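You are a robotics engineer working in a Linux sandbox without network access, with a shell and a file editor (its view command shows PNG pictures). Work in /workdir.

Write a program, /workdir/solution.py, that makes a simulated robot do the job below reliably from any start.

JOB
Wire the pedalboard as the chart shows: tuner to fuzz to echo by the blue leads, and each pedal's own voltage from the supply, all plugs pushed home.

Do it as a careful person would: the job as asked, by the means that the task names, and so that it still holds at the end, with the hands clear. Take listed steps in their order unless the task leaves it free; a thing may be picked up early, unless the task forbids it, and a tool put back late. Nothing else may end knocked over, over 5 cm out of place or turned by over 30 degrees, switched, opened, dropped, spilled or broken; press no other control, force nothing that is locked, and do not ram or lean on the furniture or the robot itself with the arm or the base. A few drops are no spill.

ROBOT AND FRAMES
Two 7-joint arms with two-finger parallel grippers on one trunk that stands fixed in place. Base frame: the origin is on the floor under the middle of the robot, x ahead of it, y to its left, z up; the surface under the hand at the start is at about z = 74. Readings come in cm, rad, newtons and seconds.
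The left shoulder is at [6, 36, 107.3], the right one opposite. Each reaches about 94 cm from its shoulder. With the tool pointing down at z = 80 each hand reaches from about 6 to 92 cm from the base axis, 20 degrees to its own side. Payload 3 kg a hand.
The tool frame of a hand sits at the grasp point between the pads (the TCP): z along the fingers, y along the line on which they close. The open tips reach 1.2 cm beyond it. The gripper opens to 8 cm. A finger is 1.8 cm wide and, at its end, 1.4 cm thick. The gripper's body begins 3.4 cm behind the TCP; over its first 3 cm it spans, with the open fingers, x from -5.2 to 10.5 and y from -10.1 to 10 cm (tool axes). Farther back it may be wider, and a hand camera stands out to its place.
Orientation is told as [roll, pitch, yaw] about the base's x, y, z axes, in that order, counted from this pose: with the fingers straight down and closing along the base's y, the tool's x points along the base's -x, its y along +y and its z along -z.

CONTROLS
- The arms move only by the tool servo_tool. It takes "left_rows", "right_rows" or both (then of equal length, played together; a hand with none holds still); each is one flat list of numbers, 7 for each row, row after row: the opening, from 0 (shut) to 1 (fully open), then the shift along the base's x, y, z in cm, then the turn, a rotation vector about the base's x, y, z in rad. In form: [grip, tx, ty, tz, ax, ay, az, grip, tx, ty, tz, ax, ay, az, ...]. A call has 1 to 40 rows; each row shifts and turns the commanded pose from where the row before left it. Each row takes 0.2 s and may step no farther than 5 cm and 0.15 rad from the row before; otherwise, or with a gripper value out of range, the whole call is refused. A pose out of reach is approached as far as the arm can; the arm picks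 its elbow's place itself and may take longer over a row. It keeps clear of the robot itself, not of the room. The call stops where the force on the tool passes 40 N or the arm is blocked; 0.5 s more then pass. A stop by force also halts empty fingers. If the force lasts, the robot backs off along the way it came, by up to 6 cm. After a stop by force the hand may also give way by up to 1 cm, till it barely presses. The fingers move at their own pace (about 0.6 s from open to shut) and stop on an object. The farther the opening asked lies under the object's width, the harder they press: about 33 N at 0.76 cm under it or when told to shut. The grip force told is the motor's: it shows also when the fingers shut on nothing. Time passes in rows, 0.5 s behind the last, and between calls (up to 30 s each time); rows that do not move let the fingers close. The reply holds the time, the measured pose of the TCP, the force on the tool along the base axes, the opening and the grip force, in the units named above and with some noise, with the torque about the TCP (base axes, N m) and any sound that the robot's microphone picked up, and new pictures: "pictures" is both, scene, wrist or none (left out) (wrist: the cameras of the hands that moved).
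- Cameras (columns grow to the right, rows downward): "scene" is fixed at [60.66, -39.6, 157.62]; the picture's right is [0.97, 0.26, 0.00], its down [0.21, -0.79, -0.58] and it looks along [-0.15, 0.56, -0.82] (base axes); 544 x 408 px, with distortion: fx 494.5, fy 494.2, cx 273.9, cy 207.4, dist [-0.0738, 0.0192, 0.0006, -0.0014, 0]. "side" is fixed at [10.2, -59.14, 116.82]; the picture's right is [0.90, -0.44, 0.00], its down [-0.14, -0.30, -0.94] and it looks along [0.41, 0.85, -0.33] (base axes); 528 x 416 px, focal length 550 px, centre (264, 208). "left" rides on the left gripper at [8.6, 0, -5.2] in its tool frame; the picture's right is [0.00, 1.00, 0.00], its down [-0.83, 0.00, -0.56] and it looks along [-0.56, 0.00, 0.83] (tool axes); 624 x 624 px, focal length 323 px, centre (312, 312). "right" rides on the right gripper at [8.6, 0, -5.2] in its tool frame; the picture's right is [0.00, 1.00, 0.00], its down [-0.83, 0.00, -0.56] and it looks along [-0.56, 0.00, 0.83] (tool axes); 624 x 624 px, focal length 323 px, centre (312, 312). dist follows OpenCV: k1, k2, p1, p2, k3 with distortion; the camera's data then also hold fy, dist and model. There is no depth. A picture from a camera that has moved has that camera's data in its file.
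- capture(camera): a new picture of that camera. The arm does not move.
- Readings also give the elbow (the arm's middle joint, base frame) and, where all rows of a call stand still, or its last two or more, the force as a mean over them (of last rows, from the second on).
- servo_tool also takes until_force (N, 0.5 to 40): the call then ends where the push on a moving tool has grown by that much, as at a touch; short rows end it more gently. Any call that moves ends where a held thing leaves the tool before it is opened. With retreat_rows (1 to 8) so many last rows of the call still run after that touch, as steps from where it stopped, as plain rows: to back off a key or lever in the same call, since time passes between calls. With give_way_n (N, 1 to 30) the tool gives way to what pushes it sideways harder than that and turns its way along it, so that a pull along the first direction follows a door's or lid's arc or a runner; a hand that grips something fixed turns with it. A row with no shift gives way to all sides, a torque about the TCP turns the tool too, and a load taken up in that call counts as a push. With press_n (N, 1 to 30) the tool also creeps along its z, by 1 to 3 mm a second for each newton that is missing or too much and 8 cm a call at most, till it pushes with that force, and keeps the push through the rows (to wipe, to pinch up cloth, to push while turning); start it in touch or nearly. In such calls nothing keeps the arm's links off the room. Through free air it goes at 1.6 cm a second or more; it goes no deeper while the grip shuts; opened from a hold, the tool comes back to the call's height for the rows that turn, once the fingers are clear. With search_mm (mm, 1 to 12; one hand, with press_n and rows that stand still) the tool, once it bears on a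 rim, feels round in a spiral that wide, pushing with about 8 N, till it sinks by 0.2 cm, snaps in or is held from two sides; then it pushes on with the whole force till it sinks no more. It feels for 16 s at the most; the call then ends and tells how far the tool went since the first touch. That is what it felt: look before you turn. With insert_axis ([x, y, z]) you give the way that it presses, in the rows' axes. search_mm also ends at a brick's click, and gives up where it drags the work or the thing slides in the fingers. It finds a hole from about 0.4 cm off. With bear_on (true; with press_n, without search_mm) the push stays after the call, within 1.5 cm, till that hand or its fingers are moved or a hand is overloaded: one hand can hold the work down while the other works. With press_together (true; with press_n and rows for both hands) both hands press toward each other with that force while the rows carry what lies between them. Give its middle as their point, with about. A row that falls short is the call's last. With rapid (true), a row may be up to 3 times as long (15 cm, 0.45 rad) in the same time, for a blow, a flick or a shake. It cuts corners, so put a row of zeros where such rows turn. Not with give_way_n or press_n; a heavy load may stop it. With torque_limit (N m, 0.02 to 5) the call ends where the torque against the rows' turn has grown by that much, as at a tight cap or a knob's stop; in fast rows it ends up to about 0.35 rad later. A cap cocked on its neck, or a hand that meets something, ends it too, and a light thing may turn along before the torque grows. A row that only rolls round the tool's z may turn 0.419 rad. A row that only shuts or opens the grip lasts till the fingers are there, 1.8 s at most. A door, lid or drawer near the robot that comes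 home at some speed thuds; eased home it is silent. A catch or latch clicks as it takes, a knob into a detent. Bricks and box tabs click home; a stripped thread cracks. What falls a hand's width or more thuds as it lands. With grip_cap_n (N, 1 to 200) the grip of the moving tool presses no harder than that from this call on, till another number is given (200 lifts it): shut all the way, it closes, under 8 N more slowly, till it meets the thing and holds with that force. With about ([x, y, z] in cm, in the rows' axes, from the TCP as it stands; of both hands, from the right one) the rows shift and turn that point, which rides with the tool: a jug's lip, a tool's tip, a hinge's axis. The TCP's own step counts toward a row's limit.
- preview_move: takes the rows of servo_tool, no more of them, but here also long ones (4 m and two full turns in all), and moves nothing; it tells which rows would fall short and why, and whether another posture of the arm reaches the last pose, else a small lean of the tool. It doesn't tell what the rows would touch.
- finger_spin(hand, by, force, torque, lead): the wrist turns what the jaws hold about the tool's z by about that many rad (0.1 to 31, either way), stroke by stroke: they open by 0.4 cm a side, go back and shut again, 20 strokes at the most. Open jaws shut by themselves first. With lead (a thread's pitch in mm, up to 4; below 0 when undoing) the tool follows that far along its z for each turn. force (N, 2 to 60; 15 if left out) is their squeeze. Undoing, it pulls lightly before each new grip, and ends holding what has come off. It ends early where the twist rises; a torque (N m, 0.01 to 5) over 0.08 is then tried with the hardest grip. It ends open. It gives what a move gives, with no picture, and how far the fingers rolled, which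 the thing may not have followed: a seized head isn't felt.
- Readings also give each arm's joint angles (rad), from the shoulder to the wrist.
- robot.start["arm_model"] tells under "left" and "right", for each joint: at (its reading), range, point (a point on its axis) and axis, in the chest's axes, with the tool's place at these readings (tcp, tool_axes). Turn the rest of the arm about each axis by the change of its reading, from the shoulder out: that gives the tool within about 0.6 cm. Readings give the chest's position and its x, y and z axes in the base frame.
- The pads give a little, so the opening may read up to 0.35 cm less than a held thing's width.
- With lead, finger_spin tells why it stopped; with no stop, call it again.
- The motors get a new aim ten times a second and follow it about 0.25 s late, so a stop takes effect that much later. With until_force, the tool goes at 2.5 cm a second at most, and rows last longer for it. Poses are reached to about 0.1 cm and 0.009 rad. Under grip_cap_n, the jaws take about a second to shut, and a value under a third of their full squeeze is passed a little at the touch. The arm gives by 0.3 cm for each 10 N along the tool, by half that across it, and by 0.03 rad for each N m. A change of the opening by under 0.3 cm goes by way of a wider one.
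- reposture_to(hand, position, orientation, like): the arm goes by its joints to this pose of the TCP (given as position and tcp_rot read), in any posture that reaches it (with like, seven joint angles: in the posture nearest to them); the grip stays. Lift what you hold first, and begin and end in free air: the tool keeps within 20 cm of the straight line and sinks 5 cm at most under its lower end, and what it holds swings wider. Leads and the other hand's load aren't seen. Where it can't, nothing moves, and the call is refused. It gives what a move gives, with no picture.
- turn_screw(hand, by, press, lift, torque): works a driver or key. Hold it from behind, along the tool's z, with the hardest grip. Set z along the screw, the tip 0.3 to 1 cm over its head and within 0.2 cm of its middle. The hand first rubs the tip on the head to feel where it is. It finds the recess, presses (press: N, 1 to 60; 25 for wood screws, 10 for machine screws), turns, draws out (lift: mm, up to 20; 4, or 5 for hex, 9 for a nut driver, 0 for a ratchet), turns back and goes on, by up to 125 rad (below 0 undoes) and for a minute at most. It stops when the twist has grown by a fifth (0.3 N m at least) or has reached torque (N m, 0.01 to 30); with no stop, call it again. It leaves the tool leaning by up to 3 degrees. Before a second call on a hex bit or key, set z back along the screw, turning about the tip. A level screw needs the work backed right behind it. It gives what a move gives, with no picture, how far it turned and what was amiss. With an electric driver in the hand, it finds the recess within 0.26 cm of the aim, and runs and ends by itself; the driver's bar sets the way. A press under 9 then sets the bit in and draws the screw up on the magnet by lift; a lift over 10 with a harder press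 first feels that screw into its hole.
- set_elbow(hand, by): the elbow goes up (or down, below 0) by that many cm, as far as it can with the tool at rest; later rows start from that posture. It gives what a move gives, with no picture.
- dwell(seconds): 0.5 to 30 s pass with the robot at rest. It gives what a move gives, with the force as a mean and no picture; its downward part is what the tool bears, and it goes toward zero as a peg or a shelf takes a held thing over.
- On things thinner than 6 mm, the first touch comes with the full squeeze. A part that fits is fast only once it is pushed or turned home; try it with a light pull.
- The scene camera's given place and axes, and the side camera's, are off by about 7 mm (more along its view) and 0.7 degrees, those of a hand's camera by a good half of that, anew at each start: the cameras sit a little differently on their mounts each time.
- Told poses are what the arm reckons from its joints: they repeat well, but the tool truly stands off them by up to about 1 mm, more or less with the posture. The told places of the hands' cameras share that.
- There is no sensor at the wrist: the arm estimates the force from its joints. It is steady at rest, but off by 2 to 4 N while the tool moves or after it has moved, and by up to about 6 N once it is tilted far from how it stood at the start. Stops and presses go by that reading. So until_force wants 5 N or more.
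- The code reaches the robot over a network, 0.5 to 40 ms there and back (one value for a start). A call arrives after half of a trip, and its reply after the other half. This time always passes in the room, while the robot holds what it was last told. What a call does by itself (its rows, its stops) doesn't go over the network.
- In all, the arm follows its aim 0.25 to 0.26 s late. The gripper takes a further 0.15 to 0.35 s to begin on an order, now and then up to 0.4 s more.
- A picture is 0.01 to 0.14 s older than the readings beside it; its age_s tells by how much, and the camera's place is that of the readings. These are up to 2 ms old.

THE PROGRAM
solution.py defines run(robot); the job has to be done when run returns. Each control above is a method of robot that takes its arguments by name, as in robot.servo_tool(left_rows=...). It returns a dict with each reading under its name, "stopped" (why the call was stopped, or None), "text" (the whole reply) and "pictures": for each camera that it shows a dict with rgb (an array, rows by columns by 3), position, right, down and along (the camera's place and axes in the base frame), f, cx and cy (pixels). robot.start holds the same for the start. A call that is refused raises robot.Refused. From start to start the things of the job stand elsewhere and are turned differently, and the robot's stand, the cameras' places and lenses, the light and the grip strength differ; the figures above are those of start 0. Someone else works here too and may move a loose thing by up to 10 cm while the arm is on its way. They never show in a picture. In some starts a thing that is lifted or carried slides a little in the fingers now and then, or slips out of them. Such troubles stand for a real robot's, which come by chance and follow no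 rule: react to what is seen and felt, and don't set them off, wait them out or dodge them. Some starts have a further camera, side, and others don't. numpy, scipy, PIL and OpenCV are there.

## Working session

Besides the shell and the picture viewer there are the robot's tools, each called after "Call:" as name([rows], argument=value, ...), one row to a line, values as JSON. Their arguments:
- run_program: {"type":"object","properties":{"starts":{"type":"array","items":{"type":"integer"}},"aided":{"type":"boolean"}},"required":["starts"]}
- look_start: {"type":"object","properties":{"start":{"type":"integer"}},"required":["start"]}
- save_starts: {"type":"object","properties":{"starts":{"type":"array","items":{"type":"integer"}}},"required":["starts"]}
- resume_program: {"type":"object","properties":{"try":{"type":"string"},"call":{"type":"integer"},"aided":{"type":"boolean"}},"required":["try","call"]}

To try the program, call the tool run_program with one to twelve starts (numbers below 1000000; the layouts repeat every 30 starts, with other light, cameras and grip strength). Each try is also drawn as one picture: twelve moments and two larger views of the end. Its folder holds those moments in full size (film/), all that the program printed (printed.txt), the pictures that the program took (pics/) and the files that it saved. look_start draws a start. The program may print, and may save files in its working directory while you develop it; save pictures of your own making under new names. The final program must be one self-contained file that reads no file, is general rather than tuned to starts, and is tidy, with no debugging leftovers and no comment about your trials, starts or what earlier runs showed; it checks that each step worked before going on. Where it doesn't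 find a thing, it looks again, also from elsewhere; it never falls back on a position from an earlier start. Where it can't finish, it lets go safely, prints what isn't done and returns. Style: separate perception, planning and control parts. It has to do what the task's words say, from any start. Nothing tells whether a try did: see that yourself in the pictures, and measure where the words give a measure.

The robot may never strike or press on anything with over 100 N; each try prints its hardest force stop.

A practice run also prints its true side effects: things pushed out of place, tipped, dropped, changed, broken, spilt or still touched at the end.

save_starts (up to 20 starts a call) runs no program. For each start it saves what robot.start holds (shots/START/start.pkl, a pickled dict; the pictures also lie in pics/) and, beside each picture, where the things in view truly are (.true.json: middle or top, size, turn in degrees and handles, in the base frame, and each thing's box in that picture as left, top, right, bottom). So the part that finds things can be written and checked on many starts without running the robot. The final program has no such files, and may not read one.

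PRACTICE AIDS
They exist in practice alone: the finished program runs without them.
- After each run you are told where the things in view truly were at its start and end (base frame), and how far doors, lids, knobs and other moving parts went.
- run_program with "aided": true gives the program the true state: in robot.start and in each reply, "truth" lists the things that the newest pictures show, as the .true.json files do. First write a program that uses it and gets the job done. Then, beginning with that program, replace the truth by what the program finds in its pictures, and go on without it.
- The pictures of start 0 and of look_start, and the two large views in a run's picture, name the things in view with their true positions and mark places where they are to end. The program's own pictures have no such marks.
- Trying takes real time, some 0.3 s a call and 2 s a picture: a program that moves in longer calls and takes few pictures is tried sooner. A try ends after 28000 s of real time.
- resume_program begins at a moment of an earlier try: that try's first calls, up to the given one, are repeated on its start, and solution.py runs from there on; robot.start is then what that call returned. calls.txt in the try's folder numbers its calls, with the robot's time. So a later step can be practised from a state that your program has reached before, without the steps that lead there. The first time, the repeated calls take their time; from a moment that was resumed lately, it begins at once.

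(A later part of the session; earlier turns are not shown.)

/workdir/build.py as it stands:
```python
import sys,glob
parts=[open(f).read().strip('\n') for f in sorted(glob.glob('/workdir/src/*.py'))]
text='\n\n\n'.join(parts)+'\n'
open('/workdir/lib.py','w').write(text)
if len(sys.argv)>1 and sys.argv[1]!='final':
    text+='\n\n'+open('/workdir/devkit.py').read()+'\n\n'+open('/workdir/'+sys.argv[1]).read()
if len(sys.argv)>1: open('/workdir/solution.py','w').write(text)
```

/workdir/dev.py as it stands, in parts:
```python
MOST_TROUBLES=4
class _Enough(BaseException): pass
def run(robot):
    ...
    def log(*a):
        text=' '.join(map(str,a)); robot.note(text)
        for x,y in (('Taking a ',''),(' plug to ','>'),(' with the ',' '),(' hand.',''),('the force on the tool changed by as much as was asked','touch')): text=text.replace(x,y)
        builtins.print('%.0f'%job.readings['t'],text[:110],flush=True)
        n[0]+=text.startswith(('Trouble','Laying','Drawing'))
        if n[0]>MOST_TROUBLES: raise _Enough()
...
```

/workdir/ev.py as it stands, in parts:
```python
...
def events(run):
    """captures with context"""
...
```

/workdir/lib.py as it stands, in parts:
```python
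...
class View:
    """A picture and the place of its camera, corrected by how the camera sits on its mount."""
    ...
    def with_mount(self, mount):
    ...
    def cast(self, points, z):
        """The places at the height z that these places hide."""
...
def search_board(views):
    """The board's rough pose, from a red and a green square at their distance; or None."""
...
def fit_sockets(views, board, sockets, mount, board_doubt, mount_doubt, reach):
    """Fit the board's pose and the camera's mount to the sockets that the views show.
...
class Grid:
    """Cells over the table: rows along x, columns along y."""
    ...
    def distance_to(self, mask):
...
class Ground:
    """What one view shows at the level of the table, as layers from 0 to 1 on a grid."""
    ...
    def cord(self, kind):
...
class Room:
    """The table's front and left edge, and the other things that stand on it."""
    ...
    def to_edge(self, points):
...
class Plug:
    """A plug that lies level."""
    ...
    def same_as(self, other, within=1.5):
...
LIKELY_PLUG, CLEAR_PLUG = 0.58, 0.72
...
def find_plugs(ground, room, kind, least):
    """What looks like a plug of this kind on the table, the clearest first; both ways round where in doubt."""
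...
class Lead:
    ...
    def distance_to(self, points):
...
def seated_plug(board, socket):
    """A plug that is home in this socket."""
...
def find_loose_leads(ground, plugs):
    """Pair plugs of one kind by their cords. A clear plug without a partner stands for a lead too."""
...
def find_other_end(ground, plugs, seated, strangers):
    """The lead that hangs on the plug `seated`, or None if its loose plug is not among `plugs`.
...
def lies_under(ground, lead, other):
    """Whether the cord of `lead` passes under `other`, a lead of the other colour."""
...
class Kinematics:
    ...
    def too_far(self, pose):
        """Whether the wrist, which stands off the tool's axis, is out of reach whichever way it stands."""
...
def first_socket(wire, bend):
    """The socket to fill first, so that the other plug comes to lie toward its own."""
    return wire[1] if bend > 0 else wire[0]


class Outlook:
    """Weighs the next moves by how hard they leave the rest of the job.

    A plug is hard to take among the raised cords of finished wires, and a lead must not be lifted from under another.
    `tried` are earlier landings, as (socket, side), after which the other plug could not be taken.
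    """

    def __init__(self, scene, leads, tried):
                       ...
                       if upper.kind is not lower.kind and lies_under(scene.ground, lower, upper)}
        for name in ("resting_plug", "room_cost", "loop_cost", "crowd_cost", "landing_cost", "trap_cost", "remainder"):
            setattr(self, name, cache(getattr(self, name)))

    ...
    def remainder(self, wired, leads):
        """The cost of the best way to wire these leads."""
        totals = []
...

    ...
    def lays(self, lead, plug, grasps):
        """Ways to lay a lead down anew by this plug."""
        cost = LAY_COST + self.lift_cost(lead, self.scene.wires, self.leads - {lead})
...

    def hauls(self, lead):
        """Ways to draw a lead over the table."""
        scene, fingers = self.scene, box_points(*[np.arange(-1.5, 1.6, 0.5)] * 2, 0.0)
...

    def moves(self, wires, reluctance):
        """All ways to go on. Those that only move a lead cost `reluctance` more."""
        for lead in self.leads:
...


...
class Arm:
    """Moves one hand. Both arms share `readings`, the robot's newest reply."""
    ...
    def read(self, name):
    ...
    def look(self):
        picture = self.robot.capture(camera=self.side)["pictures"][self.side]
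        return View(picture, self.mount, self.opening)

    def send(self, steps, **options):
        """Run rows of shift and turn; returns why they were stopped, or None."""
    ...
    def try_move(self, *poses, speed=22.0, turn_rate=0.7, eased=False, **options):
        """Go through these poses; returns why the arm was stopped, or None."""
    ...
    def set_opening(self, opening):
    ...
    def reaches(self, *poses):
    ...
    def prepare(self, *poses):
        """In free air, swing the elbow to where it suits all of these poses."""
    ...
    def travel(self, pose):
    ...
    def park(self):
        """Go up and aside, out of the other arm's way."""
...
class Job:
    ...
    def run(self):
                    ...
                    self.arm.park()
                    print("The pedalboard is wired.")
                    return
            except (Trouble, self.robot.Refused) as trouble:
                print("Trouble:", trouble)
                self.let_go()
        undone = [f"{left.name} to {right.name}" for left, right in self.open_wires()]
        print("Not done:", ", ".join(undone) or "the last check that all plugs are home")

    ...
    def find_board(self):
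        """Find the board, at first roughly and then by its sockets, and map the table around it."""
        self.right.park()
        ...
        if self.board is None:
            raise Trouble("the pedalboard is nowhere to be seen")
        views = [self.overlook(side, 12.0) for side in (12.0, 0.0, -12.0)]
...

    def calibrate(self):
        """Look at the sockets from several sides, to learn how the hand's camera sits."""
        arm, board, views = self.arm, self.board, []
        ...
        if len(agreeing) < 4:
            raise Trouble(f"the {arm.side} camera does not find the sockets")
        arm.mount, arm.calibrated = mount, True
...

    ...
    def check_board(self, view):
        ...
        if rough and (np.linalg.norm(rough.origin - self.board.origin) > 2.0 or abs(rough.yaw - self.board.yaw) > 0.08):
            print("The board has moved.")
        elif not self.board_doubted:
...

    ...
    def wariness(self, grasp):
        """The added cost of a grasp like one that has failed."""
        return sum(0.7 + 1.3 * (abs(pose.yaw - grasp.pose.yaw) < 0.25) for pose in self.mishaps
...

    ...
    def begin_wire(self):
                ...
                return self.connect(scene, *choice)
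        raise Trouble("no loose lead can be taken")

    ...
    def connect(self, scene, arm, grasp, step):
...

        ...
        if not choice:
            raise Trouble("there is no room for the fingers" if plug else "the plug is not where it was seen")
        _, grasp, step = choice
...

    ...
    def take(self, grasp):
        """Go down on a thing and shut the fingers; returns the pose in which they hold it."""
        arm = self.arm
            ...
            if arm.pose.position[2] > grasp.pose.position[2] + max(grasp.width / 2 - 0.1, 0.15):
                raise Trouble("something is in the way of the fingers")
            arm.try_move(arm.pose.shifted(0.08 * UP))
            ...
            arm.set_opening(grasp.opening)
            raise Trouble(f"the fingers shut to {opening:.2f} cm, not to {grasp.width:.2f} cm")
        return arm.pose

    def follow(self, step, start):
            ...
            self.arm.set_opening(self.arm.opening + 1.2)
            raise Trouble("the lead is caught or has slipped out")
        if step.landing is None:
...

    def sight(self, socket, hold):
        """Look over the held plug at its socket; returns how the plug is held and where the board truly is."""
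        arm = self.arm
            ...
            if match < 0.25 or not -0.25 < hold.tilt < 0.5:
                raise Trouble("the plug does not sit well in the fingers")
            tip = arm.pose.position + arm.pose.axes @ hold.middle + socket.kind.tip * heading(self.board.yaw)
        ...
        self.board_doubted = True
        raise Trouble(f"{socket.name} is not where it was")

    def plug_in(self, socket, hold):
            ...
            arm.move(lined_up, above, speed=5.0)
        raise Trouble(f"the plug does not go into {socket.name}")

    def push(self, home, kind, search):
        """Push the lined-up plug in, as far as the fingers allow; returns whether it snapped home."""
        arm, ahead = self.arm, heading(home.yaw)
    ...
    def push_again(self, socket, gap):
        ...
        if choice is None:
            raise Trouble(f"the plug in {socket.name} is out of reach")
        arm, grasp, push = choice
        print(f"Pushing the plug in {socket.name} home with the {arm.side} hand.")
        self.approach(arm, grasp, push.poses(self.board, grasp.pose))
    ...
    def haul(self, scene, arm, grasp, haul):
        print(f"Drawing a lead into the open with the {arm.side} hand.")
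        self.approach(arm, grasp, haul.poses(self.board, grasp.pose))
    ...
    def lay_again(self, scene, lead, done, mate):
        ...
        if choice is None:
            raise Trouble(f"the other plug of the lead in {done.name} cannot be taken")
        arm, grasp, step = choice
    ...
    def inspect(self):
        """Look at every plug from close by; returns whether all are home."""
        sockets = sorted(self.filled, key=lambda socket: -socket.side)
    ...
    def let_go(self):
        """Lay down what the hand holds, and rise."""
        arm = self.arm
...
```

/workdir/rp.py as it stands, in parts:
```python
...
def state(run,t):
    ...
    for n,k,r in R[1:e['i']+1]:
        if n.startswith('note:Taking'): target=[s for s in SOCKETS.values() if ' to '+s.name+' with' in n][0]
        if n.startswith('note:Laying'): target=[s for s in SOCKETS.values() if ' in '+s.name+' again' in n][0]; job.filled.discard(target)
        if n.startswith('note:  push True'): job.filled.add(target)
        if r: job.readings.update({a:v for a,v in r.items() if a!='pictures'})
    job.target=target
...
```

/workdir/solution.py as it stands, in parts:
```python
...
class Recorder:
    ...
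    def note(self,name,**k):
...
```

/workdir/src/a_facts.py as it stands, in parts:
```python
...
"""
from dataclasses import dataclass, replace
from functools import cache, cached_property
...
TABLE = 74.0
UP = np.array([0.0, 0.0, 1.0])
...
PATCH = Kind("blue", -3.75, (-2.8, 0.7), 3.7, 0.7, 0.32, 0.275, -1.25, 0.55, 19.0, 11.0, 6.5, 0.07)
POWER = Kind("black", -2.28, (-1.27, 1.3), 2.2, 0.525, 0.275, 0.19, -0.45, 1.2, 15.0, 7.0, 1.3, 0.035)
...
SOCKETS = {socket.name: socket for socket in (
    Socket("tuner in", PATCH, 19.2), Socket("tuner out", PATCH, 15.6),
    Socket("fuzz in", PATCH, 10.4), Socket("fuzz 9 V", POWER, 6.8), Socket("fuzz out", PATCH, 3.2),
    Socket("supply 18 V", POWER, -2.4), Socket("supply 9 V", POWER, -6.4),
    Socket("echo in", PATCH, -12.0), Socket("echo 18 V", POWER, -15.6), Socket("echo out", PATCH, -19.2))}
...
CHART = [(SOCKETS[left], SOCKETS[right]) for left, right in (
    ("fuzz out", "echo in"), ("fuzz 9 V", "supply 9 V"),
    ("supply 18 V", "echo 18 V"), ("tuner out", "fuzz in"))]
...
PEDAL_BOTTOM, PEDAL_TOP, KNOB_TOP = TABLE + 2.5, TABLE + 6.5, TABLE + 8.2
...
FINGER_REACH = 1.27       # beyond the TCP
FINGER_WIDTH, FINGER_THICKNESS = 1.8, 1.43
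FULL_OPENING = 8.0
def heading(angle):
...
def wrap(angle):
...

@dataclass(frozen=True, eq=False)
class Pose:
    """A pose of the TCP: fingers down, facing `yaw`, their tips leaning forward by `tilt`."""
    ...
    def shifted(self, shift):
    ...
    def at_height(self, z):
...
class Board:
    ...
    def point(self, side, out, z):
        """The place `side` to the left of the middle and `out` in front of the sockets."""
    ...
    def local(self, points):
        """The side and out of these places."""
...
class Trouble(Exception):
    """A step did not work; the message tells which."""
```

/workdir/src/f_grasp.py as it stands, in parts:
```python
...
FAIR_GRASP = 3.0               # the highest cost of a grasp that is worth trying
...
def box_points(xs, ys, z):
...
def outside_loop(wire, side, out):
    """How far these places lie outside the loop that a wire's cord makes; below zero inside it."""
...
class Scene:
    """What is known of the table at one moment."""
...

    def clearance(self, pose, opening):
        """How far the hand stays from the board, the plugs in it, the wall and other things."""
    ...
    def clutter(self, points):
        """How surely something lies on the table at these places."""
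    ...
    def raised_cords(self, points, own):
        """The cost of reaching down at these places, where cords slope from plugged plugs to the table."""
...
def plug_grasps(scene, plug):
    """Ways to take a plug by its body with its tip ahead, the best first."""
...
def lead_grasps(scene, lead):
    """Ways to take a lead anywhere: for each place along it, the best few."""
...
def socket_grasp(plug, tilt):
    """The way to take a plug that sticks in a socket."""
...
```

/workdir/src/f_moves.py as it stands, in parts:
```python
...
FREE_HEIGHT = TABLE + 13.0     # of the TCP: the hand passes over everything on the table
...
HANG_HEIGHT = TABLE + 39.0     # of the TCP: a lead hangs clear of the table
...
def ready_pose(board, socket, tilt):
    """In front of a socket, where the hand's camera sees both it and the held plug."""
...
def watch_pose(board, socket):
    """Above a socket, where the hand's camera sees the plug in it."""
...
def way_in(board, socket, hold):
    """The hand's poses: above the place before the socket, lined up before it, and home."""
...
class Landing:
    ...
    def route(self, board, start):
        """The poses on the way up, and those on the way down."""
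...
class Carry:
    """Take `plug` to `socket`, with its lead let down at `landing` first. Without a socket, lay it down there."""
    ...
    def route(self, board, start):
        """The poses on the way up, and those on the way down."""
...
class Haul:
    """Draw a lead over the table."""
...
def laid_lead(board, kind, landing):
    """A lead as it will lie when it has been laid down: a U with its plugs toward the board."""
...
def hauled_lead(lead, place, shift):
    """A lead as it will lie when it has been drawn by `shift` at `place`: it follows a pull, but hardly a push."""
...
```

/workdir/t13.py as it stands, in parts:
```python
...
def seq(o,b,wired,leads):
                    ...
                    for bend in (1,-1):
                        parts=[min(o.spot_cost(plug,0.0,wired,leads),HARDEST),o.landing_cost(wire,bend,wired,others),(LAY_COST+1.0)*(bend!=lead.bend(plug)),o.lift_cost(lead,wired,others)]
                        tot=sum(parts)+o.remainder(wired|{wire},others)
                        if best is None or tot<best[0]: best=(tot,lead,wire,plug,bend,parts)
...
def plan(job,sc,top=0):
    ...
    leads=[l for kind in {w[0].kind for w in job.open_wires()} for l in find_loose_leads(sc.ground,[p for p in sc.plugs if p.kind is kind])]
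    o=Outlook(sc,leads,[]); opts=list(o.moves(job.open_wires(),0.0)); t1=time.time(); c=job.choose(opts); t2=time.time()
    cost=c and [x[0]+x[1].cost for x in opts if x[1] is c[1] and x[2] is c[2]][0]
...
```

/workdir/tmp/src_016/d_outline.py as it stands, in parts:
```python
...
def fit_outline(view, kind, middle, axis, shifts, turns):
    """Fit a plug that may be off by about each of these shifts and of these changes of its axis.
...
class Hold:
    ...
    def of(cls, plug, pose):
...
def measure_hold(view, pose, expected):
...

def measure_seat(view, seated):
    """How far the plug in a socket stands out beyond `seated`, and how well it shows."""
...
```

```bash
cd /workdir && cat tmp/sub.py; cat > src/f_outlook.py <<'E'
# ======================================================================================
# Planning: the order of the work
# ======================================================================================

LAY_COST, HAUL_COST, COVERED_COST, HARDEST = 2.5, 3.0, 6.0, 4.5
LATER = 0.85                   # the weight of what comes after the next wire
SCATTER = box_points([-1.5, 0.0, 1.5], [-1.5, 0.0, 1.5], 0.0)


def first_socket(wire, bend):
    """The socket to fill first, so that the other plug comes to lie toward its own."""
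    return wire[1] if bend > 0 else wire[0]


def order_cost(wire, wired):
    """The cost of taking a wire before its turn. In the chart's order the loops leave the most room."""
    return 0.4 * len(set(CHART[:CHART.index(wire)]) - wired)


class Outlook:
    """Weighs the next moves by how hard they leave the rest of the job.

    A plug is hard to take among the raised cords of finished wires, and a lead must not be lifted from under another.
    `tried` are earlier landings, as (socket, side), after which the other plug could not be taken.
    """

    def __init__(self, scene, leads, tried):
        self.scene, self.board, self.wired = scene, scene.board, scene.wires
        self.leads, self.tried = frozenset(leads), tried
        self.covers = {(upper, lower) for upper, lower in product(leads, leads)
                       if upper.kind is not lower.kind and lies_under(scene.ground, lower, upper)}
        for name in ("resting_plug", "room_cost", "loop_cost", "crowd_cost", "landings", "trap_cost", "remainder"):
            setattr(self, name, cache(getattr(self, name)))

    # ---- How hard a plug is to take; its place is known to within `doubt` times SCATTER ----

    def room_cost(self, plug, doubt):
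        hand = Pose(plug.point(plug.kind.hold), plug.yaw).at_height(TABLE + FINGER_REACH)
        slant = next((abs(slant) for slant, tilt in product((0.0, -0.45, 0.45, -0.85, 0.85), (0.0, 0.26))
                      if self.scene.clearance(Pose(hand.position, plug.yaw + slant, tilt), 3.0) > 0.35), 2.0)
        return 1.3 * slant ** 2 + max(2.0 + 3.0 * doubt - self.scene.room.to_edge(plug.middle), 0)

    def loop_cost(self, plug, doubt, wire):
        side, out = self.board.local(plug.point([[plug.kind.hold], [plug.kind.boot]]) + doubt * SCATTER)
        outside = outside_loop(wire, side, out)
        return (np.interp(abs(outside), [1.8, 3.5], [4.5, 0.0]) * np.interp(out, [12.0, 17.0], [1.0, 0.5])
                + (1.0 + 2.0 * doubt) * (outside < 0)).mean()

    def crowd_cost(self, plug, doubt, lead):
        places = plug.point(plug.kind.hold) + doubt * SCATTER
        cords = 0.0 if plug in lead.plugs else np.interp(lead.distance_to(places), [1.8, 3.0], [1.0, 0.0])
        plugs = sum(np.interp(other.gap(places), [1.6, 2.8], [2.0, 0.0]) for other in lead.plugs if other is not plug)
        return np.mean(cords * (0.8 if plug.kind is PATCH else 1.4) + plugs)

    def spot_cost(self, plug, doubt, wired, leads):
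        return (self.room_cost(plug, doubt) + sum(self.loop_cost(plug, doubt, wire) for wire in wired)
                + sum(self.crowd_cost(plug, doubt, lead) for lead in leads))

    # ---- How hard a lead is to lift and to let down ----

    def trap_cost(self, lead, wire):
        return 0.8 * (outside_loop(wire, *self.board.local(np.c_[lead.cord, 0 * lead.cord[:, 0]])) < -1.0).any()

    def lift_cost(self, lead, wired, others):
        return (sum(self.trap_cost(lead, wire) for wire in wired) + 3.0 * (1 - lead.plugs[0].quality)
                + COVERED_COST * any((other, lead) in self.covers for other in others))

    def resting_plug(self, socket, offset):
        kind = socket.kind
        return Plug(kind, self.board.point(socket.side + offset, kind.rests, TABLE),
                    self.board.yaw + kind.splay * offset)

    def landings(self, wire, bend, wired, others):
        """Where to let down the lead for this wire: (cost, side), the best first."""
        socket, options = first_socket(wire, bend), []
        for offset in bend * np.arange(9.0, 19.0, 1.5):
            side = socket.side + offset - bend * socket.kind.drift
            cost = (self.spot_cost(self.resting_plug(socket, offset), 1.0, wired, others)
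                    + 0.12 * abs(abs(offset) - 13.5) + order_cost(wire, wired)
                    + sum(0.6 + 1.2 * (abs(side - old) < 2.5) for first, old in self.tried if first is socket))
            options.append((cost, side))
        return sorted(options)

    def remainder(self, wired, leads):
        """The cost of the best way to wire these leads."""
        totals = []
        for lead, wire in product(leads, CHART):
            if wire not in wired and wire[0].kind is lead.kind:
                others = leads - {lead}
                ways = [min(self.spot_cost(plug, 0.0, wired, leads), HARDEST)
                        + self.landings(wire, bend, wired, others)[0][0] + (LAY_COST + 1.0) * (bend != lead.bend(plug))
                        for plug in lead.plugs for bend in (1, -1)]
                totals.append(min(ways) + self.lift_cost(lead, wired, others)
                              + LATER * self.remainder(wired | {wire}, others))
        return min(totals, default=0.0)

    def remainder_with(self, moved, others, above=()):
        """The cost of the rest once a lead lies as `moved`; of the others, those `above` stay on top of it."""
        for other in others:
            if other.kind is not moved.kind and other.distance_to(moved.cord).min() < 1.0:
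                self.covers.add((other, moved) if other in above else (moved, other))
        return self.remainder(self.wired, others | {moved})

    # ---- The next moves, each as (cost, grasp, move) ----

    def carries(self, plug, grasps, cost, socket, side, bend):
        for lean in (0.0, 0.5):
            landing = Landing(side, bend, lean)
            end = landing.end(self.board, 0.0) if socket else landing.laid(self.board, 0.0)
            if self.scene.clearance(end, 3.0) > 0.8:
                carry = Carry(plug, socket, landing)
                yield from ((cost + 0.6 * lean, grasp, carry) for grasp in grasps)

    def beginnings(self, plug, grasps, bend, others, cost):
        """Ways to begin a wire with this plug."""
        for wire in CHART:
            if wire not in self.wired and wire[0].kind is plug.kind:
                later = LATER * self.remainder(self.wired | {wire}, others)
                for landing_cost, side in self.landings(wire, bend, self.wired, others)[:4]:
                    yield from self.carries(plug, grasps, cost + landing_cost + later,
                                            first_socket(wire, bend), side, bend)

    def lays(self, plug, grasps, bend, others, cost):
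        """Ways to lay a lead down anew by this plug."""
        for side in np.arange(-18.0, 25.0, 3.0):
            laid = laid_lead(self.board, plug.kind, Landing(side, bend))
            risk = 0.5 * sum(self.spot_cost(end, 0.7, self.wired, others) for end in laid.plugs)
            yield from self.carries(plug, grasps, cost + LAY_COST + risk + self.remainder_with(laid, others),
                                    None, side, bend)

    def hauls(self, lead, cost):
        """Ways to draw a lead over the table."""
        scene, others = self.scene, self.leads - {lead}
        above = [other for other in others if (other, lead) in self.covers]
        fingers = box_points(*[np.arange(-1.5, 1.6, 0.5)] * 2, 0.0)
        shifts = [length * heading(self.board.yaw + k * np.pi / 4) for length in (5.0, 9.0) for k in range(8)]
        for (place, grasps), shift in product(lead_grasps(scene, lead), shifts):
            moved, way = hauled_lead(lead, place, shift), np.linspace(0.2, 1, 5)[:, None] * shift
            grasps = [grasp for grasp in grasps if all(
                scene.clearance(grasp.pose.shifted(part + 0.6 * UP), grasp.opening) > 0.35 for part in way[::2])]
            ends = np.array([place + shift] + [plug.middle for plug in moved.plugs])
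            if grasps and scene.room.to_edge(ends).min() > 2.5:
                swept = (place + way[:, None] + fingers).reshape(-1, 3)
                total = (cost + HAUL_COST + 4.0 * (scene.clutter(swept) * (lead.distance_to(swept) > 1.1)).mean()
                         + scene.raised_cords(swept, None) + self.remainder_with(moved, others, above))
                yield from ((total, grasp, Haul(shift)) for grasp in grasps)

    def moves(self, reluctance):
        """All ways to go on. Those that only move a lead cost `reluctance` more."""
        for lead in self.leads:
            others = self.leads - {lead}
            cost = self.lift_cost(lead, self.wired, others)
            yield from self.hauls(lead, reluctance)
            for plug in lead.plugs:
                grasps = [grasp for grasp in plug_grasps(self.scene, plug)[:20] if grasp.cost < FAIR_GRASP]
                if grasps:
                    yield from self.beginnings(plug, grasps, lead.bend(plug), others, cost)
                    yield from self.lays(plug, grasps, lead.bend(plug), others, cost + reluctance)

    def retreats(self, wire, socket):
        """Ways to go on by drawing out the only plug of this wire, which is in `socket`."""
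        plug, bend = seated_plug(self.board, socket), 1 if socket is wire[1] else -1
        grasps = [socket_grasp(plug, tilt) for tilt in (0.0, 0.2)]
        yield from self.lays(plug, grasps, bend, self.leads, 0.0)
        if sum(first is socket for first, _ in self.tried) < 2:
            yield from self.beginnings(plug, grasps, bend, self.leads, 0.0)
E
cat > src/h_job.py <<'E'
# ======================================================================================
# Control: the job
# ======================================================================================

class Job:
    MOST_STEPS = 40
    SURVEYS = ((0.0, 12.0), (14.0, 14.0), (-14.0, 14.0))
    PROUD = 0.27                  # a plug that stands out so much farther than its neighbours is not home

    def __init__(self, robot):
        self.robot, self.readings = robot, dict(robot.start)
        self.left, self.right = (Arm(robot, side, self.readings) for side in ("left", "right"))
        self.arm = self.left
        self.board = self.room = None
        self.board_doubted = False
        self.filled = set()       # sockets with a plug in them
        self.unsure = {}          # of these, the ones whose plug may not be home, and by how much
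        self.strangers = []       # the loose plugs that are of the kind of the lead in work, but not its own
        self.mishaps = []         # the poses of grasps that came to nothing
        self.landings = []        # (socket, side) of landings that left the other plug out of reach
        self.landing = None       # (socket, side) of the latest landing
        self.shuffles = 0         # moves since the last wire that only shifted a lead
        self.troubles = 0
        self.put_back = None      # where the plug in the hand may be laid down

    def run(self):
        for _ in range(self.MOST_STEPS):
            try:
                if self.next_step():
                    print("The pedalboard is wired.")
                    return
            except (Trouble, self.robot.Refused) as trouble:
                print("Trouble:", trouble)
                self.troubles += 1
                self.let_go()
        undone = [f"{left.name} to {right.name}" for left, right in self.open_wires()]
        undone += [f"pushing home the plug in {socket.name}" for socket in self.unsure]
        print("Not done:", ", ".join(undone) or "the last check that all plugs are home")

    def next_step(self):
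        """Do the next piece of the work; returns whether the job is done."""
        begun = [wire for wire in self.open_wires() if self.filled.intersection(wire)]
        if self.room is None:
            self.find_board()
        elif self.unsure:
            self.reseat(*self.unsure.popitem())
        elif begun:
            self.finish_wire(begun[0])
        elif self.open_wires():
            self.begin_wire()
        elif self.inspect():
            self.arm.park()
            return True
        return False

    def open_wires(self):
        return [wire for wire in CHART if not self.filled.issuperset(wire)]

    # ---- Looking ----

    def use(self, arm):
        if arm is not self.arm:
            self.arm.park()
            self.arm = arm
        if not arm.calibrated:
            self.calibrate()

    def overlook(self, side, out):
        self.arm.asked_opening = FULL_OPENING
        self.arm.travel(Pose(self.board.point(side, out, TABLE + 27.0), self.board.yaw, -0.15))
        return self.arm.look()

    def find_board(self):
        """Find the board, at first roughly and then by its sockets, and map the table around it."""
        self.right.park()
        self.board = search_board([View(picture) for picture in self.robot.start["pictures"].values()])
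        for x, y in ((45, 20), (55, 5), (60, 28), (45, -10)):
            if self.board is None:
                self.left.travel(Pose(np.array([x, y, HANG_HEIGHT]), 0.0))
                scene = View(self.robot.capture(camera="scene")["pictures"]["scene"])
                self.board = search_board([self.left.look(), scene])
        if self.board is None:
            raise Trouble("the pedalboard is nowhere to be seen")
        views = [self.overlook(side, 12.0) for side in (12.0, 0.0, -12.0)]
        self.board = search_board(views) or self.board
        self.calibrate()
        self.room = Room([view.with_mount(self.left.mount) for view in views], self.board)

    def calibrate(self):
        """Look at the sockets from several sides, to learn how the hand's camera sits."""
        arm, board, views = self.arm, self.board, []
        stands = [(-13, 13, 15, 0.45, 0.25), (-3, 13, 14, -0.4, 0.25), (0, 8, 12, 0, 0),
                  (3, 13, 14, 0.4, 0.25), (13, 13, 15, -0.45, 0.25)]
        if arm is self.right:
            stands = [(-24, 13, 15, 0.5, 0.25), (-18, 9, 13, 0.0, 0.1), (-12, 13, 14, -0.3, 0.25),
                      (-12, 12, 13, 0.5, 0.25), (-6, 12, 14, 0.1, 0.25)]
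        for side, out, height, turn, tilt in stands:
            pose = Pose(board.point(side, out, TABLE + height), board.yaw + turn, tilt)
            if arm.reaches(pose):
                arm.travel(pose)
                views.append(arm.look())
        doubt = [1.0, 1.0, 0.05, 0.05] if arm is self.left else [0.1, 0.1, 0.05, 0.004]
        empty = [socket for socket in SOCKETS.values() if socket not in self.filled]
        board, mount, agreeing = fit_sockets(views, board, empty, arm.mount, doubt,
                                             [0.4, 0.4, 0.5, 0.008, 0.008, 0.008], 1.0)
        if len(agreeing) < 4:
            raise Trouble(f"the {arm.side} camera does not find the sockets")
        arm.mount, arm.calibrated = mount, True
        if arm is self.left:
            self.board = board

    def check_board(self, view):
        """Find the board anew if this overview shows it elsewhere; returns an overview to go by."""
        rough = search_board([view])
        if rough and (np.linalg.norm(rough.origin - self.board.origin) > 2.0 or abs(rough.yaw - self.board.yaw) > 0.08):
            print("The board has moved.")
            self.board = rough
        elif not self.board_doubted:
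            return view
        self.board_doubted = False
        self.calibrate()
        return self.overlook(*self.SURVEYS[0])

    def scene(self, view, around, margin, least=LIKELY_PLUG):
        ground = Ground(view, self.board, Grid.around(around.reshape(-1, 3), margin, 10))
        plugs = [plug for kind in (PATCH, POWER) for plug in find_plugs(ground, self.room, kind, least)]
        return Scene(self.board, self.room, ground, plugs, frozenset(self.filled))

    def surveys(self):
        """Scenes of the whole table, each from another stand."""
        self.use(self.left)
        for side, out in self.SURVEYS:
            view = self.check_board(self.overlook(side + 3.0 * np.sin(2.0 * self.troubles), out))
            yield self.scene(view, self.board.point([-38, 38], [[0], [30]], 0), 1.0)

    def loose_leads(self, scene):
        return [lead for kind in {wire[0].kind for wire in CHART if wire not in scene.wires}
                for lead in find_loose_leads(scene.ground, scene.plugs_of(kind))]

    def watch(self, socket):
        """A view of the plug in this socket from above."""
        poses = [watch_pose(self.board, socket)]
        self.use(self.left if self.left.reaches(*poses) else self.right)
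        self.arm.asked_opening = FULL_OPENING
        self.arm.travel(*poses)
        return self.arm.look()

    def inspect(self):
        """Look at every plug from close by; returns whether all are home."""
        sockets = sorted(self.filled, key=lambda socket: -socket.side)
        views = {socket: self.watch(socket) for socket in sockets}
        gaps = {socket: seat_gap([views[near] for near in sockets if abs(near.side - socket.side) < 6.0],
                                 self.board, socket) for socket in sockets}
        print("  seats", np.round([gaps[socket] for socket in sockets], 2))
        for socket, gap in gaps.items():
            around = sorted(sockets, key=lambda other: abs(other.side - socket.side))[1:4]
            if gap - min(np.median([gaps[other] for other in around]), 0.3) > self.PROUD:
                self.unsure[socket] = gap
        return not self.unsure

    # ---- Choosing what to do next ----

    def wariness(self, grasp):
        """The added cost of a grasp like one that has failed."""
        return sum(0.7 + 1.3 * (abs(pose.yaw - grasp.pose.yaw) < 0.25) for pose in self.mishaps
                   if np.linalg.norm(pose.position - grasp.pose.position) < 1.5)

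    def choose(self, options, arms=None):
        """Of (cost, grasp, move) options the cheapest that an arm can do, as (arm, grasp, move); or None."""
        price = cache(lambda grasp: grasp.cost + self.wariness(grasp))
        ranked = sorted(((cost + price(grasp) + 0.8 * (arm is self.right), arm, grasp, move)
                         for cost, grasp, move in options if price(grasp) < FAIR_GRASP + 1.5
                         for arm in arms or (self.left, self.right)), key=lambda option: option[0])
        failures = Counter()
        for _, arm, grasp, move in ranked:
            if failures[arm, grasp] < 6 and failures[arm, move] < 6:
                poses = move.poses(self.board, grasp.pose)
                if not arm.reaches(*poses[:2]):
                    failures[arm, grasp] += 6
                elif arm.reaches(*poses):
                    return arm, grasp, move
                elif not any(arm.kinematics.too_far(pose) for pose in poses):
                    failures.update([(arm, grasp), (arm, move)])
        return None

    def begin_wire(self):
        sights = []
        for scene in self.surveys():
            leads = self.loose_leads(scene)
            sights.append((sum(len(lead.plugs) == 2 for lead in leads), scene, leads))
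            if sights[-1][0] >= len(self.open_wires()):
                break
        _, scene, leads = max(sights, key=lambda sight: sight[0])
        choice = self.choose(Outlook(scene, leads, self.landings).moves(0.7 * self.shuffles))
        if choice is None:
            raise Trouble("no loose lead can be taken")
        arm, grasp, move = choice
        if isinstance(move, Haul):
            return self.haul(arm, grasp, move)
        self.strangers = [plug for lead in leads if move.plug not in lead.plugs and len(lead.plugs) == 2
                          for plug in lead.plugs if plug.kind is move.plug.kind]
        return self.carry(scene, arm, grasp, move)

    def finish_wire(self, wire):
        done, socket = sorted(wire, key=lambda socket: socket not in self.filled)
        last = sum(other[0].kind is socket.kind for other in self.open_wires()) == 1
        for scene in self.surveys():
            lead = find_other_end(scene.ground, scene.plugs_of(socket.kind), seated_plug(self.board, done),
                                  None if last else self.strangers)
            if lead:
                move = Carry(lead.plugs[0], socket)
                choice = self.choose((0.0, grasp, move) for grasp in plug_grasps(scene, move.plug))
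                if choice:
                    return self.carry(scene, *choice)
                break
        self.landings += [self.landing]
        leads = [other for other in self.loose_leads(scene) if len(other.plugs) == 2]
        outlook = Outlook(replace(scene, filled=scene.filled - {done}), leads, self.landings)
        choice = self.choose(option for option in outlook.retreats(wire, done) if option[2].socket in (None, done))
        if choice is None:
            raise Trouble(f"the other plug of the lead in {done.name} cannot be taken")
        return self.lay_again(done, *choice)

    # ---- Handling ----

    def carry(self, scene, arm, grasp, move):
        """Look at a plug from close by, take it, and put it into its socket or lay it down elsewhere."""
        goal = move.socket.name if move.socket else "a better place"
        print(f"Taking a {move.plug.kind.name} plug to {goal} with the {arm.side} hand.")
        poses = move.poses(self.board, grasp.pose)
        overhead = (poses[0].shifted(ahead * heading(grasp.pose.yaw)) for ahead in (5.0, 2.5, 0.0))
        overhead = next((pose for pose in overhead
                         if scene.clearance(pose, grasp.opening) > 0 and arm.reaches(pose, *poses)), poses[0])
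        self.approach(arm, grasp, (overhead, *poses))

        scene = self.scene(arm.look(), move.plug.middle, 9.0, least=0.5)
        plug = next((plug for plug in scene.plugs if plug.same_as(move.plug)), None)
        move = replace(move, plug=plug)
        choice = plug and self.choose(((0.7 * abs(other.pose.yaw - grasp.pose.yaw), other, move)
                                       for other in plug_grasps(scene, plug)), [arm])
        self.mishaps.append((choice[1] if choice else grasp).pose)
        if not choice:
            raise Trouble("there is no room for the fingers" if plug else "the plug is not where it was seen")
        arm.prepare(*move.poses(self.board, choice[1].pose))
        pose = self.take(choice[1])
        self.deliver(move, pose, Hold.of(plug, pose))
        self.mishaps.pop()

    def lay_again(self, socket, arm, grasp, move):
        """Pull a lead's only plug out again and let the lead down anew, as its other plug cannot be taken."""
        print(f"Laying the lead in {socket.name} again with the {arm.side} hand.")
        self.approach(arm, grasp, move.poses(self.board, grasp.pose))
        hold = Hold.of(move.plug, self.take(grasp))
        self.draw_out(socket)
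        self.deliver(move, arm.pose, hold)

    def reseat(self, socket, gap):
        """Push home a plug that stands out of its socket by about `gap`; if it does not snap, put it in anew."""
        view = self.watch(socket)
        gap = seat_gap([view], self.board, socket, gap)
        if gap == np.inf:
            self.filled.remove(socket)
            raise Trouble(f"the plug has come out of {socket.name}")
        shift = gap * heading(self.board.yaw)
        plug = seated_plug(self.board, socket)
        plug = replace(plug, middle=plug.middle - shift)
        choice = self.choose((0.0, socket_grasp(plug, tilt), Haul(shift)) for tilt in (0.0, 0.2))
        if choice is None:
            raise Trouble(f"the plug in {socket.name} is out of reach")
        arm, grasp, push = choice
        print(f"Pushing the plug in {socket.name} home with the {arm.side} hand.")
        self.approach(arm, grasp, push.poses(self.board, grasp.pose))
        pose = self.take(grasp)
        if self.push(pose.shifted(shift), plug.kind, search=False):
            return self.release(socket)
        self.draw_out(socket)
        return self.plug_in(socket, Hold.of(plug, pose))

    def haul(self, arm, grasp, haul):
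        print(f"Drawing a lead into the open with the {arm.side} hand.")
        self.shuffles += 1
        self.approach(arm, grasp, haul.poses(self.board, grasp.pose))
        self.mishaps.append(grasp.pose)
        pose = self.take(grasp).shifted(0.6 * UP)
        arm.try_move(pose, pose.shifted(haul.shift), speed=2.5, until_force=12.0)
        self.open_and_rise()

    def approach(self, arm, grasp, poses):
        self.use(arm)
        arm.asked_opening = grasp.opening
        arm.prepare(*poses)
        arm.move(poses[0])

    def take(self, grasp):
        """Go down on a thing and shut the fingers; returns the pose in which they hold it."""
        arm, height = self.arm, grasp.pose.position[2]
        arm.asked_opening = grasp.opening
        arm.move(grasp.pose.at_height(FREE_HEIGHT), grasp.pose.at_height(max(TABLE + 6.0, height + 2.5)))
        if arm.try_move(grasp.pose, speed=2.5, eased=True, until_force=8.0):
            if arm.pose.position[2] > height + max(grasp.width / 2 - 0.1, 0.15):
                raise Trouble("something is in the way of the fingers")
            arm.try_move(arm.pose.shifted(0.08 * UP))
        arm.set_opening(0.0)
        opening = arm.opening
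        if not grasp.width - 0.3 < opening < grasp.width + 0.12:
            arm.set_opening(grasp.opening)
            raise Trouble(f"the fingers shut to {opening:.2f} cm, not to {grasp.width:.2f} cm")
        self.put_back = arm.pose if height < PEDAL_BOTTOM else None
        return arm.pose

    def draw_out(self, socket):
        arm = self.arm
        if arm.try_move(arm.pose.shifted(-(socket.kind.tip + 1.0) * heading(arm.pose.yaw)), speed=2.5, until_force=30.0):
            self.unsure[socket] = 0.5
            raise Trouble(f"the plug does not come out of {socket.name}")
        self.filled.remove(socket)
        self.put_back = Landing(socket.side, 0).laid(self.board, arm.pose.tilt)

    def deliver(self, move, start, hold):
        """Carry the held plug where it is to go. Among plugged leads, feel for a snag while lifting."""
        arm, (up, down) = self.arm, move.route(self.board, start)
        if not any(self.filled.issuperset(wire) for wire in CHART):
            arm.move(*up, speed=12.0)
        elif arm.try_move(*up, speed=2.5, until_force=9.0):
            raise Trouble("the lead is caught or has slipped out")
        if move.landing is None:
            arm.move(*down, speed=12.0)
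        else:
            self.put_back = move.landing.laid(self.board, start.tilt)
            self.landing = move.socket, move.landing.side
            arm.move(down[0], speed=14.0, turn_rate=0.6, eased=True)
            arm.move(down[1], speed=10.0)
        if move.socket is None:
            self.shuffles += 1
            self.put_down()
        else:
            self.plug_in(move.socket, hold)
            self.shuffles *= move.landing is not None

    def sight(self, socket, hold):
        """Look over the held plug at its socket; returns how the plug is held and where the board truly is."""
        arm = self.arm
        for lower in (0.0, 0.9):
            arm.move(ready_pose(self.board, socket, hold.tilt).shifted(-lower * UP), speed=10.0)
            view = View(arm.look().picture, arm.mount)
            hold, match = measure_hold(view, arm.pose, hold)
            print("  hold", np.round([*hold.middle, hold.tilt, match], 2)) if match < 0.3 or lower else 0
            if match < 0.25 or not -0.25 < hold.tilt < 0.5:
                raise Trouble("the plug does not sit well in the fingers")
            tip = arm.pose.position + arm.pose.axes @ hold.middle + socket.kind.tip * heading(self.board.yaw)
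            hidden = view.cast(tip, self.board.origin[2] - 0.9)
            board, _, agreeing = fit_sockets([view], self.board, [socket], arm.mount,
                                             [0.2, 0.2, 0.2, 0.001], [0] * 6, 0.7)
            if agreeing and (lower or self.board.local(hidden)[1] > 1.0):
                return hold, board
        self.board_doubted = True
        raise Trouble(f"{socket.name} is not where it was")

    def plug_in(self, socket, hold):
        """Put the held plug into a socket. Only its snap tells that it is home."""
        arm, kind = self.arm, socket.kind
        for attempt in range(3):
            hold, board = self.sight(socket, hold)
            above, lined_up, home = way_in(board, socket, hold)
            short = -finger_room(board, home)
            if short > 0.4 * (kind.tip - kind.seated):
                raise Trouble("the plug has slid too far back in the fingers")
            arm.move(above, lined_up, speed=8.0)
            snapped = self.push(home, kind, search=attempt > 0)
            gap = (home.position - arm.pose.position) @ heading(board.yaw)
            print("  push", snapped, round(gap, 2), round(short, 2))
            if snapped:
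                return self.release(socket)
            if short > -0.2 and abs(gap - short) < 0.4:
                self.unsure[socket] = gap
                return self.release(socket)
            arm.move(lined_up, above, speed=5.0)
        raise Trouble(f"the plug does not go into {socket.name}")

    def push(self, home, kind, search):
        """Push the lined-up plug in, as far as the fingers allow; returns whether it snapped home."""
        arm, ahead = self.arm, heading(home.yaw)
        if search:
            arm.send([[0.0] * 6] * 5, press_n=kind.push - 2, search_mm=4, insert_axis=ahead.tolist())
        else:
            beyond = min(1.1, finger_room(self.board, home) + 0.5)
            arm.try_move(home.shifted(beyond * ahead), speed=1.5, until_force=kind.push)
        return "snap" in self.readings["text"]

    def release(self, socket):
        self.filled.add(socket)
        self.put_back = None
        self.open_and_rise()

    def put_down(self):
        arm, place = self.arm, self.put_back
        self.put_back = None
        arm.try_move(place.at_height(np.clip(arm.pose.position[2], TABLE + 7.0, FREE_HEIGHT)),
                     place.at_height(TABLE + 5.0), speed=10.0)
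        arm.try_move(place.shifted(0.15 * UP), speed=2.5, eased=True, until_force=7.0)
        self.open_and_rise()

    def open_and_rise(self):
        arm = self.arm
        if arm.asked_opening == 0.0:
            arm.set_opening(arm.opening + 0.9)
        if arm.pose.position[2] < FREE_HEIGHT - 0.5:
            arm.move(arm.pose.at_height(FREE_HEIGHT), speed=10.0)

    def let_go(self):
        """Lay down what the hand holds, and rise."""
        try:
            if self.put_back and self.arm.asked_opening == 0.0 and self.arm.opening > 0.2:
                self.put_down()
            self.open_and_rise()
        except (Trouble, self.robot.Refused) as trouble:
            print("Trouble while letting go:", trouble)


def run(robot):
    Job(robot).run()
E
PYTHONPATH=tmp python - <<'E'
from sub import *
sub('src/a_facts.py','from dataclasses import','from collections import Counter\nfrom dataclasses import')
sub('src/f_grasp.py','''    def clearance(self, pose, opening):''','''    def plugs_of(self, kind):
        return [plug for plug in self.plugs if plug.kind is kind]

    def clearance(self, pose, opening):''')
sub('src/f_moves.py','''@dataclass(frozen=True, eq=False)
class Landing:''','''def finger_room(board, pose):
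    """How far the fingers stay from the pedals' face."""
    return board.local(pose.position)[1] - FINGER_WIDTH / 2 - FINGER_REACH * np.sin(pose.tilt)


@dataclass(frozen=True, eq=False)
class Landing:''')
s=open('src/d_outline.py').read()
s=s[:s.index('def measure_seat')]+'''def seat_gap(views, board, socket, expected=0.0):
    """How far the plug in a socket stands out beyond its seat; infinite if these views show no plug there."""
    ahead, seat = heading(board.yaw), seated_plug(board, socket).middle
    fits = [fit_outline(view, socket.kind, seat - min(expected, 1.5) * ahead, ahead,
                        [0.3 * socket.kind.tip * ahead, 0.06 * np.cross(UP, ahead)], []) for view in views]
    gaps = [(seat - middle) @ ahead for middle, _, match in fits if match > 0.22]
    return np.median(gaps) if gaps else np.inf
'''
open('src/d_outline.py','w').write(s)
E
python build.py; sed -i 's/o.landing_cost(wire,bend,wired,others)/o.landings(wire,bend,wired,others)[0][0]/; s/tot=sum(parts)+o.remainder/tot=sum(parts)+LATER*o.remainder/; s/o.moves(job.open_wires(),0.0)/o.moves(0.0)/' t13.py; time python t13.py
```

```text
def sub(path,old,new,count=1):
    path='/workdir/src/'+path
    s=open(path).read(); assert old in s,(path,old); open(path,'w').write(s.replace(old,new,count))
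def between(path,start,end,new):
    path='/workdir/src/'+path
    s=open(path).read(); i=s.index(start); j=s.index(end,i) if end else len(s); open(path,'w').write(s[:i]+new+s[j:])
0 Traceback (most recent call last):
  File "<stdin>", line 2, in <module>
  File "/workdir/tmp/sub.py", line 3, in sub
    s=open(path).read(); assert old in s,(path,old); open(path,'w').write(s.replace(old,new,count))
      ~~~~^^^^^^
FileNotFoundError: [Errno 2] No such file or directory: '/workdir/src/src/a_facts.py'
Traceback (most recent call last):
  File "/workdir/t13.py", line 49, in <module>
    print(run[9:],end=' '); plan(job,job.scene(V['survey'][1],b.point([-38,38],[[0],[30]],0),1.0))
                            ~~~~^^^^^^^^^^^^^^^^^^^^^^^^^^^^^^^^^^^^^^^^^^^^^^^^^^^^^^^^^^^^^^^^^^
  File "/workdir/t13.py", line 27, in plan
    o=Outlook(sc,leads,[]); opts=list(o.moves(0.0)); t1=time.time(); c=job.choose(opts); t2=time.time()
                                                                       ~~~~~~~~~~^^^^^^
  File "/workdir/lib.py", line 1476, in choose
    failures = Counter()
               ^^^^^^^
NameError: name 'Counter' is not defined

real	0m13.222s
user	0m13.126s
sys	0m0.176s
```

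```bash
cd /workdir && PYTHONPATH=tmp python - <<'E'
from sub import *
sub('a_facts.py','from dataclasses import','from collections import Counter\nfrom dataclasses import')
sub('f_grasp.py','''    def clearance(self, pose, opening):''','''    def plugs_of(self, kind):
        return [plug for plug in self.plugs if plug.kind is kind]

    def clearance(self, pose, opening):''')
sub('f_moves.py','''@dataclass(frozen=True, eq=False)
class Landing:''','''def finger_room(board, pose):
    """How far the fingers stay from the pedals' face."""
    return board.local(pose.position)[1] - FINGER_WIDTH / 2 - FINGER_REACH * np.sin(pose.tilt)


@dataclass(frozen=True, eq=False)
class Landing:''')
between('d_outline.py','def measure_seat',None,'''def seat_gap(views, board, socket, expected=0.0):
    """How far the plug in a socket stands out beyond its seat; infinite if these views show no plug there."""
    ahead, seat = heading(board.yaw), seated_plug(board, socket).middle
    fits = [fit_outline(view, socket.kind, seat - min(expected, 1.5) * ahead, ahead,
                        [0.3 * socket.kind.tip * ahead, 0.06 * np.cross(UP, ahead)], []) for view in views]
    gaps = [(seat - middle) @ ahead for middle, _, match in fits if match > 0.22]
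    return np.median(gaps) if gaps else np.inf
''')
E
python build.py; time python t13.py
cat > tmp/seats3.py <<'E'
import sys
sys.path.insert(0,'.')
from ev import *
np.set_printoptions(legacy='1.25',precision=2,suppress=True,linewidth=200)
# match on empty vs filled sockets in low views
for run in sys.argv[1:]:
    b,E,R=events(run); em=[]; fi=[]
    for e in E:
        if e['pose'].position[2]>90 or e['opening']<1.6 or e['pose'].position[2]<85: continue
        side,out=b.local(e['pose'].position)
        if out>9 or abs(wrap(e['pose'].yaw-b.yaw))>0.3: continue
        for s in SOCKETS.values():
            if abs(s.side-side)>6: continue
            sp=seated_plug(b,s); a=heading(b.yaw)
            mid,_,m=fit_outline(e['view'],s.kind,sp.middle,a,[0.3*s.kind.tip*a,0.06*np.cross(UP,a)],[])
            T=[t for t in e['truth'] if 'plug' in t['name'] and np.linalg.norm(np.array(t['centre'])-sp.middle)<1.5]
            (fi if T else em).append('%s%.2f'%(s.kind.name[2],m))
    print(run,'empty',*em,'| filled',*fi)
E
python tmp/seats3.py 015_start2 016_start0 016_start1 016_start4 016_start6
```

```text
0 a2a1a1u2u2 cov1 rem 5.1 ('l', 5.9, 'blue at -23,8 y-1.90 t0.00 o3.3 c1.1>fuzz in land 16 bend 1 lean 0.0') 6741 11s 0s
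        then C-1(-14,12)[0.0 1.5 0.0 0.5] B-1(11,21)[0.0 0.4 0.0 1.1] D-1(-17,15)[0.0 0.2 0.0 0.4]
16 a2u2u2 cov0 rem 3.1 ('l', 3.6, 'blue at 10,19 y1.57 t0.00 o2.7 c0.4>fuzz out land -4 bend -1 lean 0.0') 4831 5s 0s
        then C+1(29,6)[0.0 0.2 0.0 0.1] A+1(-18,8)[0.9 0.4 0.0 1.8]
20 a2a2u2u2 cov1 rem 5.0 ('l', 5.3, 'blue at -11,9 y-0.49 t0.00 o5.6 c1.6>echo in land -5 bend 1 lean 0.0') 5339 9s 0s
        then D-1(18,9)[0.9 0.6 0.0 1.0] C+1(-25,20)[0.0 0.2 0.0 1.1] A+1(21,13)[0.0 0.2 0.0 0.2]
1 a2a2u2u2 cov1 rem 9.7 ('l', 9.3, 'haul w1.4 at -12,8 y0.49 t0.00 o5.6 c1.1 by 6,6') 4746 9s 0s
        then B+1(-14,8)[4.5 0.3 0.0 0.3] D-1(9,10)[0.9 1.5 0.0 1.1] C+1(-26,10)[0.0 0.2 0.0 1.2] A+1(16,18)[0.0 0.5 0.0 0.3]
2 a2a2u2u2 cov1 rem 4.0 ('l', 4.4, 'blue at -16,9 y-0.61 t0.00 o3.0 c0.3>echo in land -5 bend 1 lean 0.0') 8572 11s 0s
        then C+1(25,8)[0.0 0.2 0.0 0.2] A+1(23,18)[0.0 0.4 0.0 0.2] D-1(-13,16)[0.6 0.2 0.0 2.6]
3 a2a2u2u2 cov1 rem 5.8 ('l', 6.5, 'blue at 11,16 y1.39 t0.00 o2.7 c0.0>fuzz in land 16 bend 1 lean 0.0') 6427 11s 0s
        then C-1(5,12)[0.0 1.0 0.0 0.3] B-1(-24,11)[2.0 1.1 0.0 0.4] D-1(-22,16)[0.0 0.2 0.0 1.3]
4 a2a2u2u1u1 cov0 rem 5.9 ('l', 5.9, 'blue at -25,7 y-1.86 t0.00 o2.7 c0.0>echo in land -2 bend 1 lean 0.0') 6740 11s 0s
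        then D-1(10,7)[0.9 0.6 0.0 1.2] C+1(-16,18)[0.0 0.2 0.0 2.1] A+1(19,11)[0.0 0.4 0.0 0.2]
5 a2a2u2u2 cov1 rem 10.9 ('l', 11.0, 'blue at -12,8 y-0.69 t0.26 o5.6 c2.2>echo in land -5 bend 1 lean 0.0') 5143 9s 0s
        then D-1(23,10)[0.3 0.6 0.0 0.2] A+1(17,15)[0.7 0.4 0.0 0.2] C+1(-8,17)[4.5 1.9 0.0 2.1]
6 a2a1a1u2u2 cov1 rem 4.8 ('l', 4.8, 'blue at -14,12 y-1.57 t0.00 o2.7 c0.0>echo in land -5 bend 1 lean 0.0') 6386 12s 0s
        then D-1(26,5)[0.3 1.0 0.0 0.9] A+1(20,16)[0.0 0.4 0.0 0.2] C+1(-11,20)[1.3 1.8 0.0 0.3]
7 a2a2u2u2 cov0 rem 3.2 ('l', 4.4, 'black at 16,11 y1.85 t0.00 o2.7 c1.2>fuzz 9 V land -5 bend -1 lean 0.0') 7492 11s 0s
        then A+1(-25,11)[0.0 0.8 0.0 0.5] B-1(11,21)[0.0 0.4 0.0 1.3] D-1(-23,19)[0.0 0.2 0.0 0.4]
8 a2a2u2u2 cov1 rem 7.1 ('l', 8.0, 'blue at -16,8 y-0.67 t0.14 o5.6 c1.9>fuzz in land 13 bend 1 lean 0.0') 5561 8s 0s
        then C-1(4,14)[0.0 0.4 0.0 0.3] B-1(15,20)[0.1 0.6 0.0 0.4] D-1(-20,14)[0.0 0.2 0.0 1.1]
9 a2a2u2u2 cov1 rem 8.1 ('l', 8.2, 'blue at -8,12 y-1.64 t0.00 o3.0 c0.1>echo in land -5 bend 1 lean 0.0') 6369 11s 0s
        then D+1(-9,19)[0.7 3.7 0.0 1.1] C+1(14,5)[0.9 0.2 0.0 1.2] A+1(23,12)[0.0 0.0 0.0 0.4]
015_start2 empty u0.17 a0.11 a0.13 | filled a0.44 u0.40 u0.44 a0.32 u0.45 a0.35 a0.38 u0.43 a0.39
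016_start0 empty u0.14 a0.11 | filled a0.42 u0.37 u0.39 u0.41 a0.30 u0.42 a0.33 a0.29 u0.40 a0.34
016_start1 empty u0.19 a0.11 a0.13 a0.13 a0.11 a0.13 | filled u0.36 a0.41 u0.36 a0.47
016_start4 empty u0.14 a0.16 a0.16 | filled a0.46 u0.41 u0.44 a0.33 u0.44 a0.38 a0.33 u0.44 a0.37
016_start6 empty u0.15 a0.17 a0.14 a0.13 | filled u0.40
real	2m7.485s
user	2m7.245s
sys	0m0.364s
```

```bash
cd /workdir && sed -i 's/if match > 0.22\]/if match > 0.24]/' src/d_outline.py && python - <<'E'
s=open('dev.py').read()
s=s.replace("MOST_TROUBLES=4","MOST_TROUBLES=6").replace("text.startswith(('Trouble','Laying','Drawing'))","text.startswith(('Trouble','Laying','Drawing')) or 'better' in text")
s=s.replace("        text=' '.join(map(str,a)); robot.note(text)\n","        text=' '.join(map(str,a)); robot.note(text,filled=[s.name for s in job.filled],board=job.board and (job.board.origin,job.board.yaw))\n        if text.startswith('  push True'): return\n")
open('dev.py','w').write(s)
s=open('rp.py').read()
s=s.replace("""        if n.startswith('note:Taking'): target=""","""        if n.startswith('note:Taking') and 'better' not in n: target=""")
s=s.replace("""        if r: job""","""        if n.startswith('note:') and 'filled' in k and not n.startswith(('note:  push True','note:Laying')): job.filled={SOCKETS[x] for x in k['filled']}
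        if r: job""")
open('rp.py','w').write(s)
E
python build.py dev.py && python -m pyflakes solution.py 2>/dev/null | head
```

```text
(no output)
```

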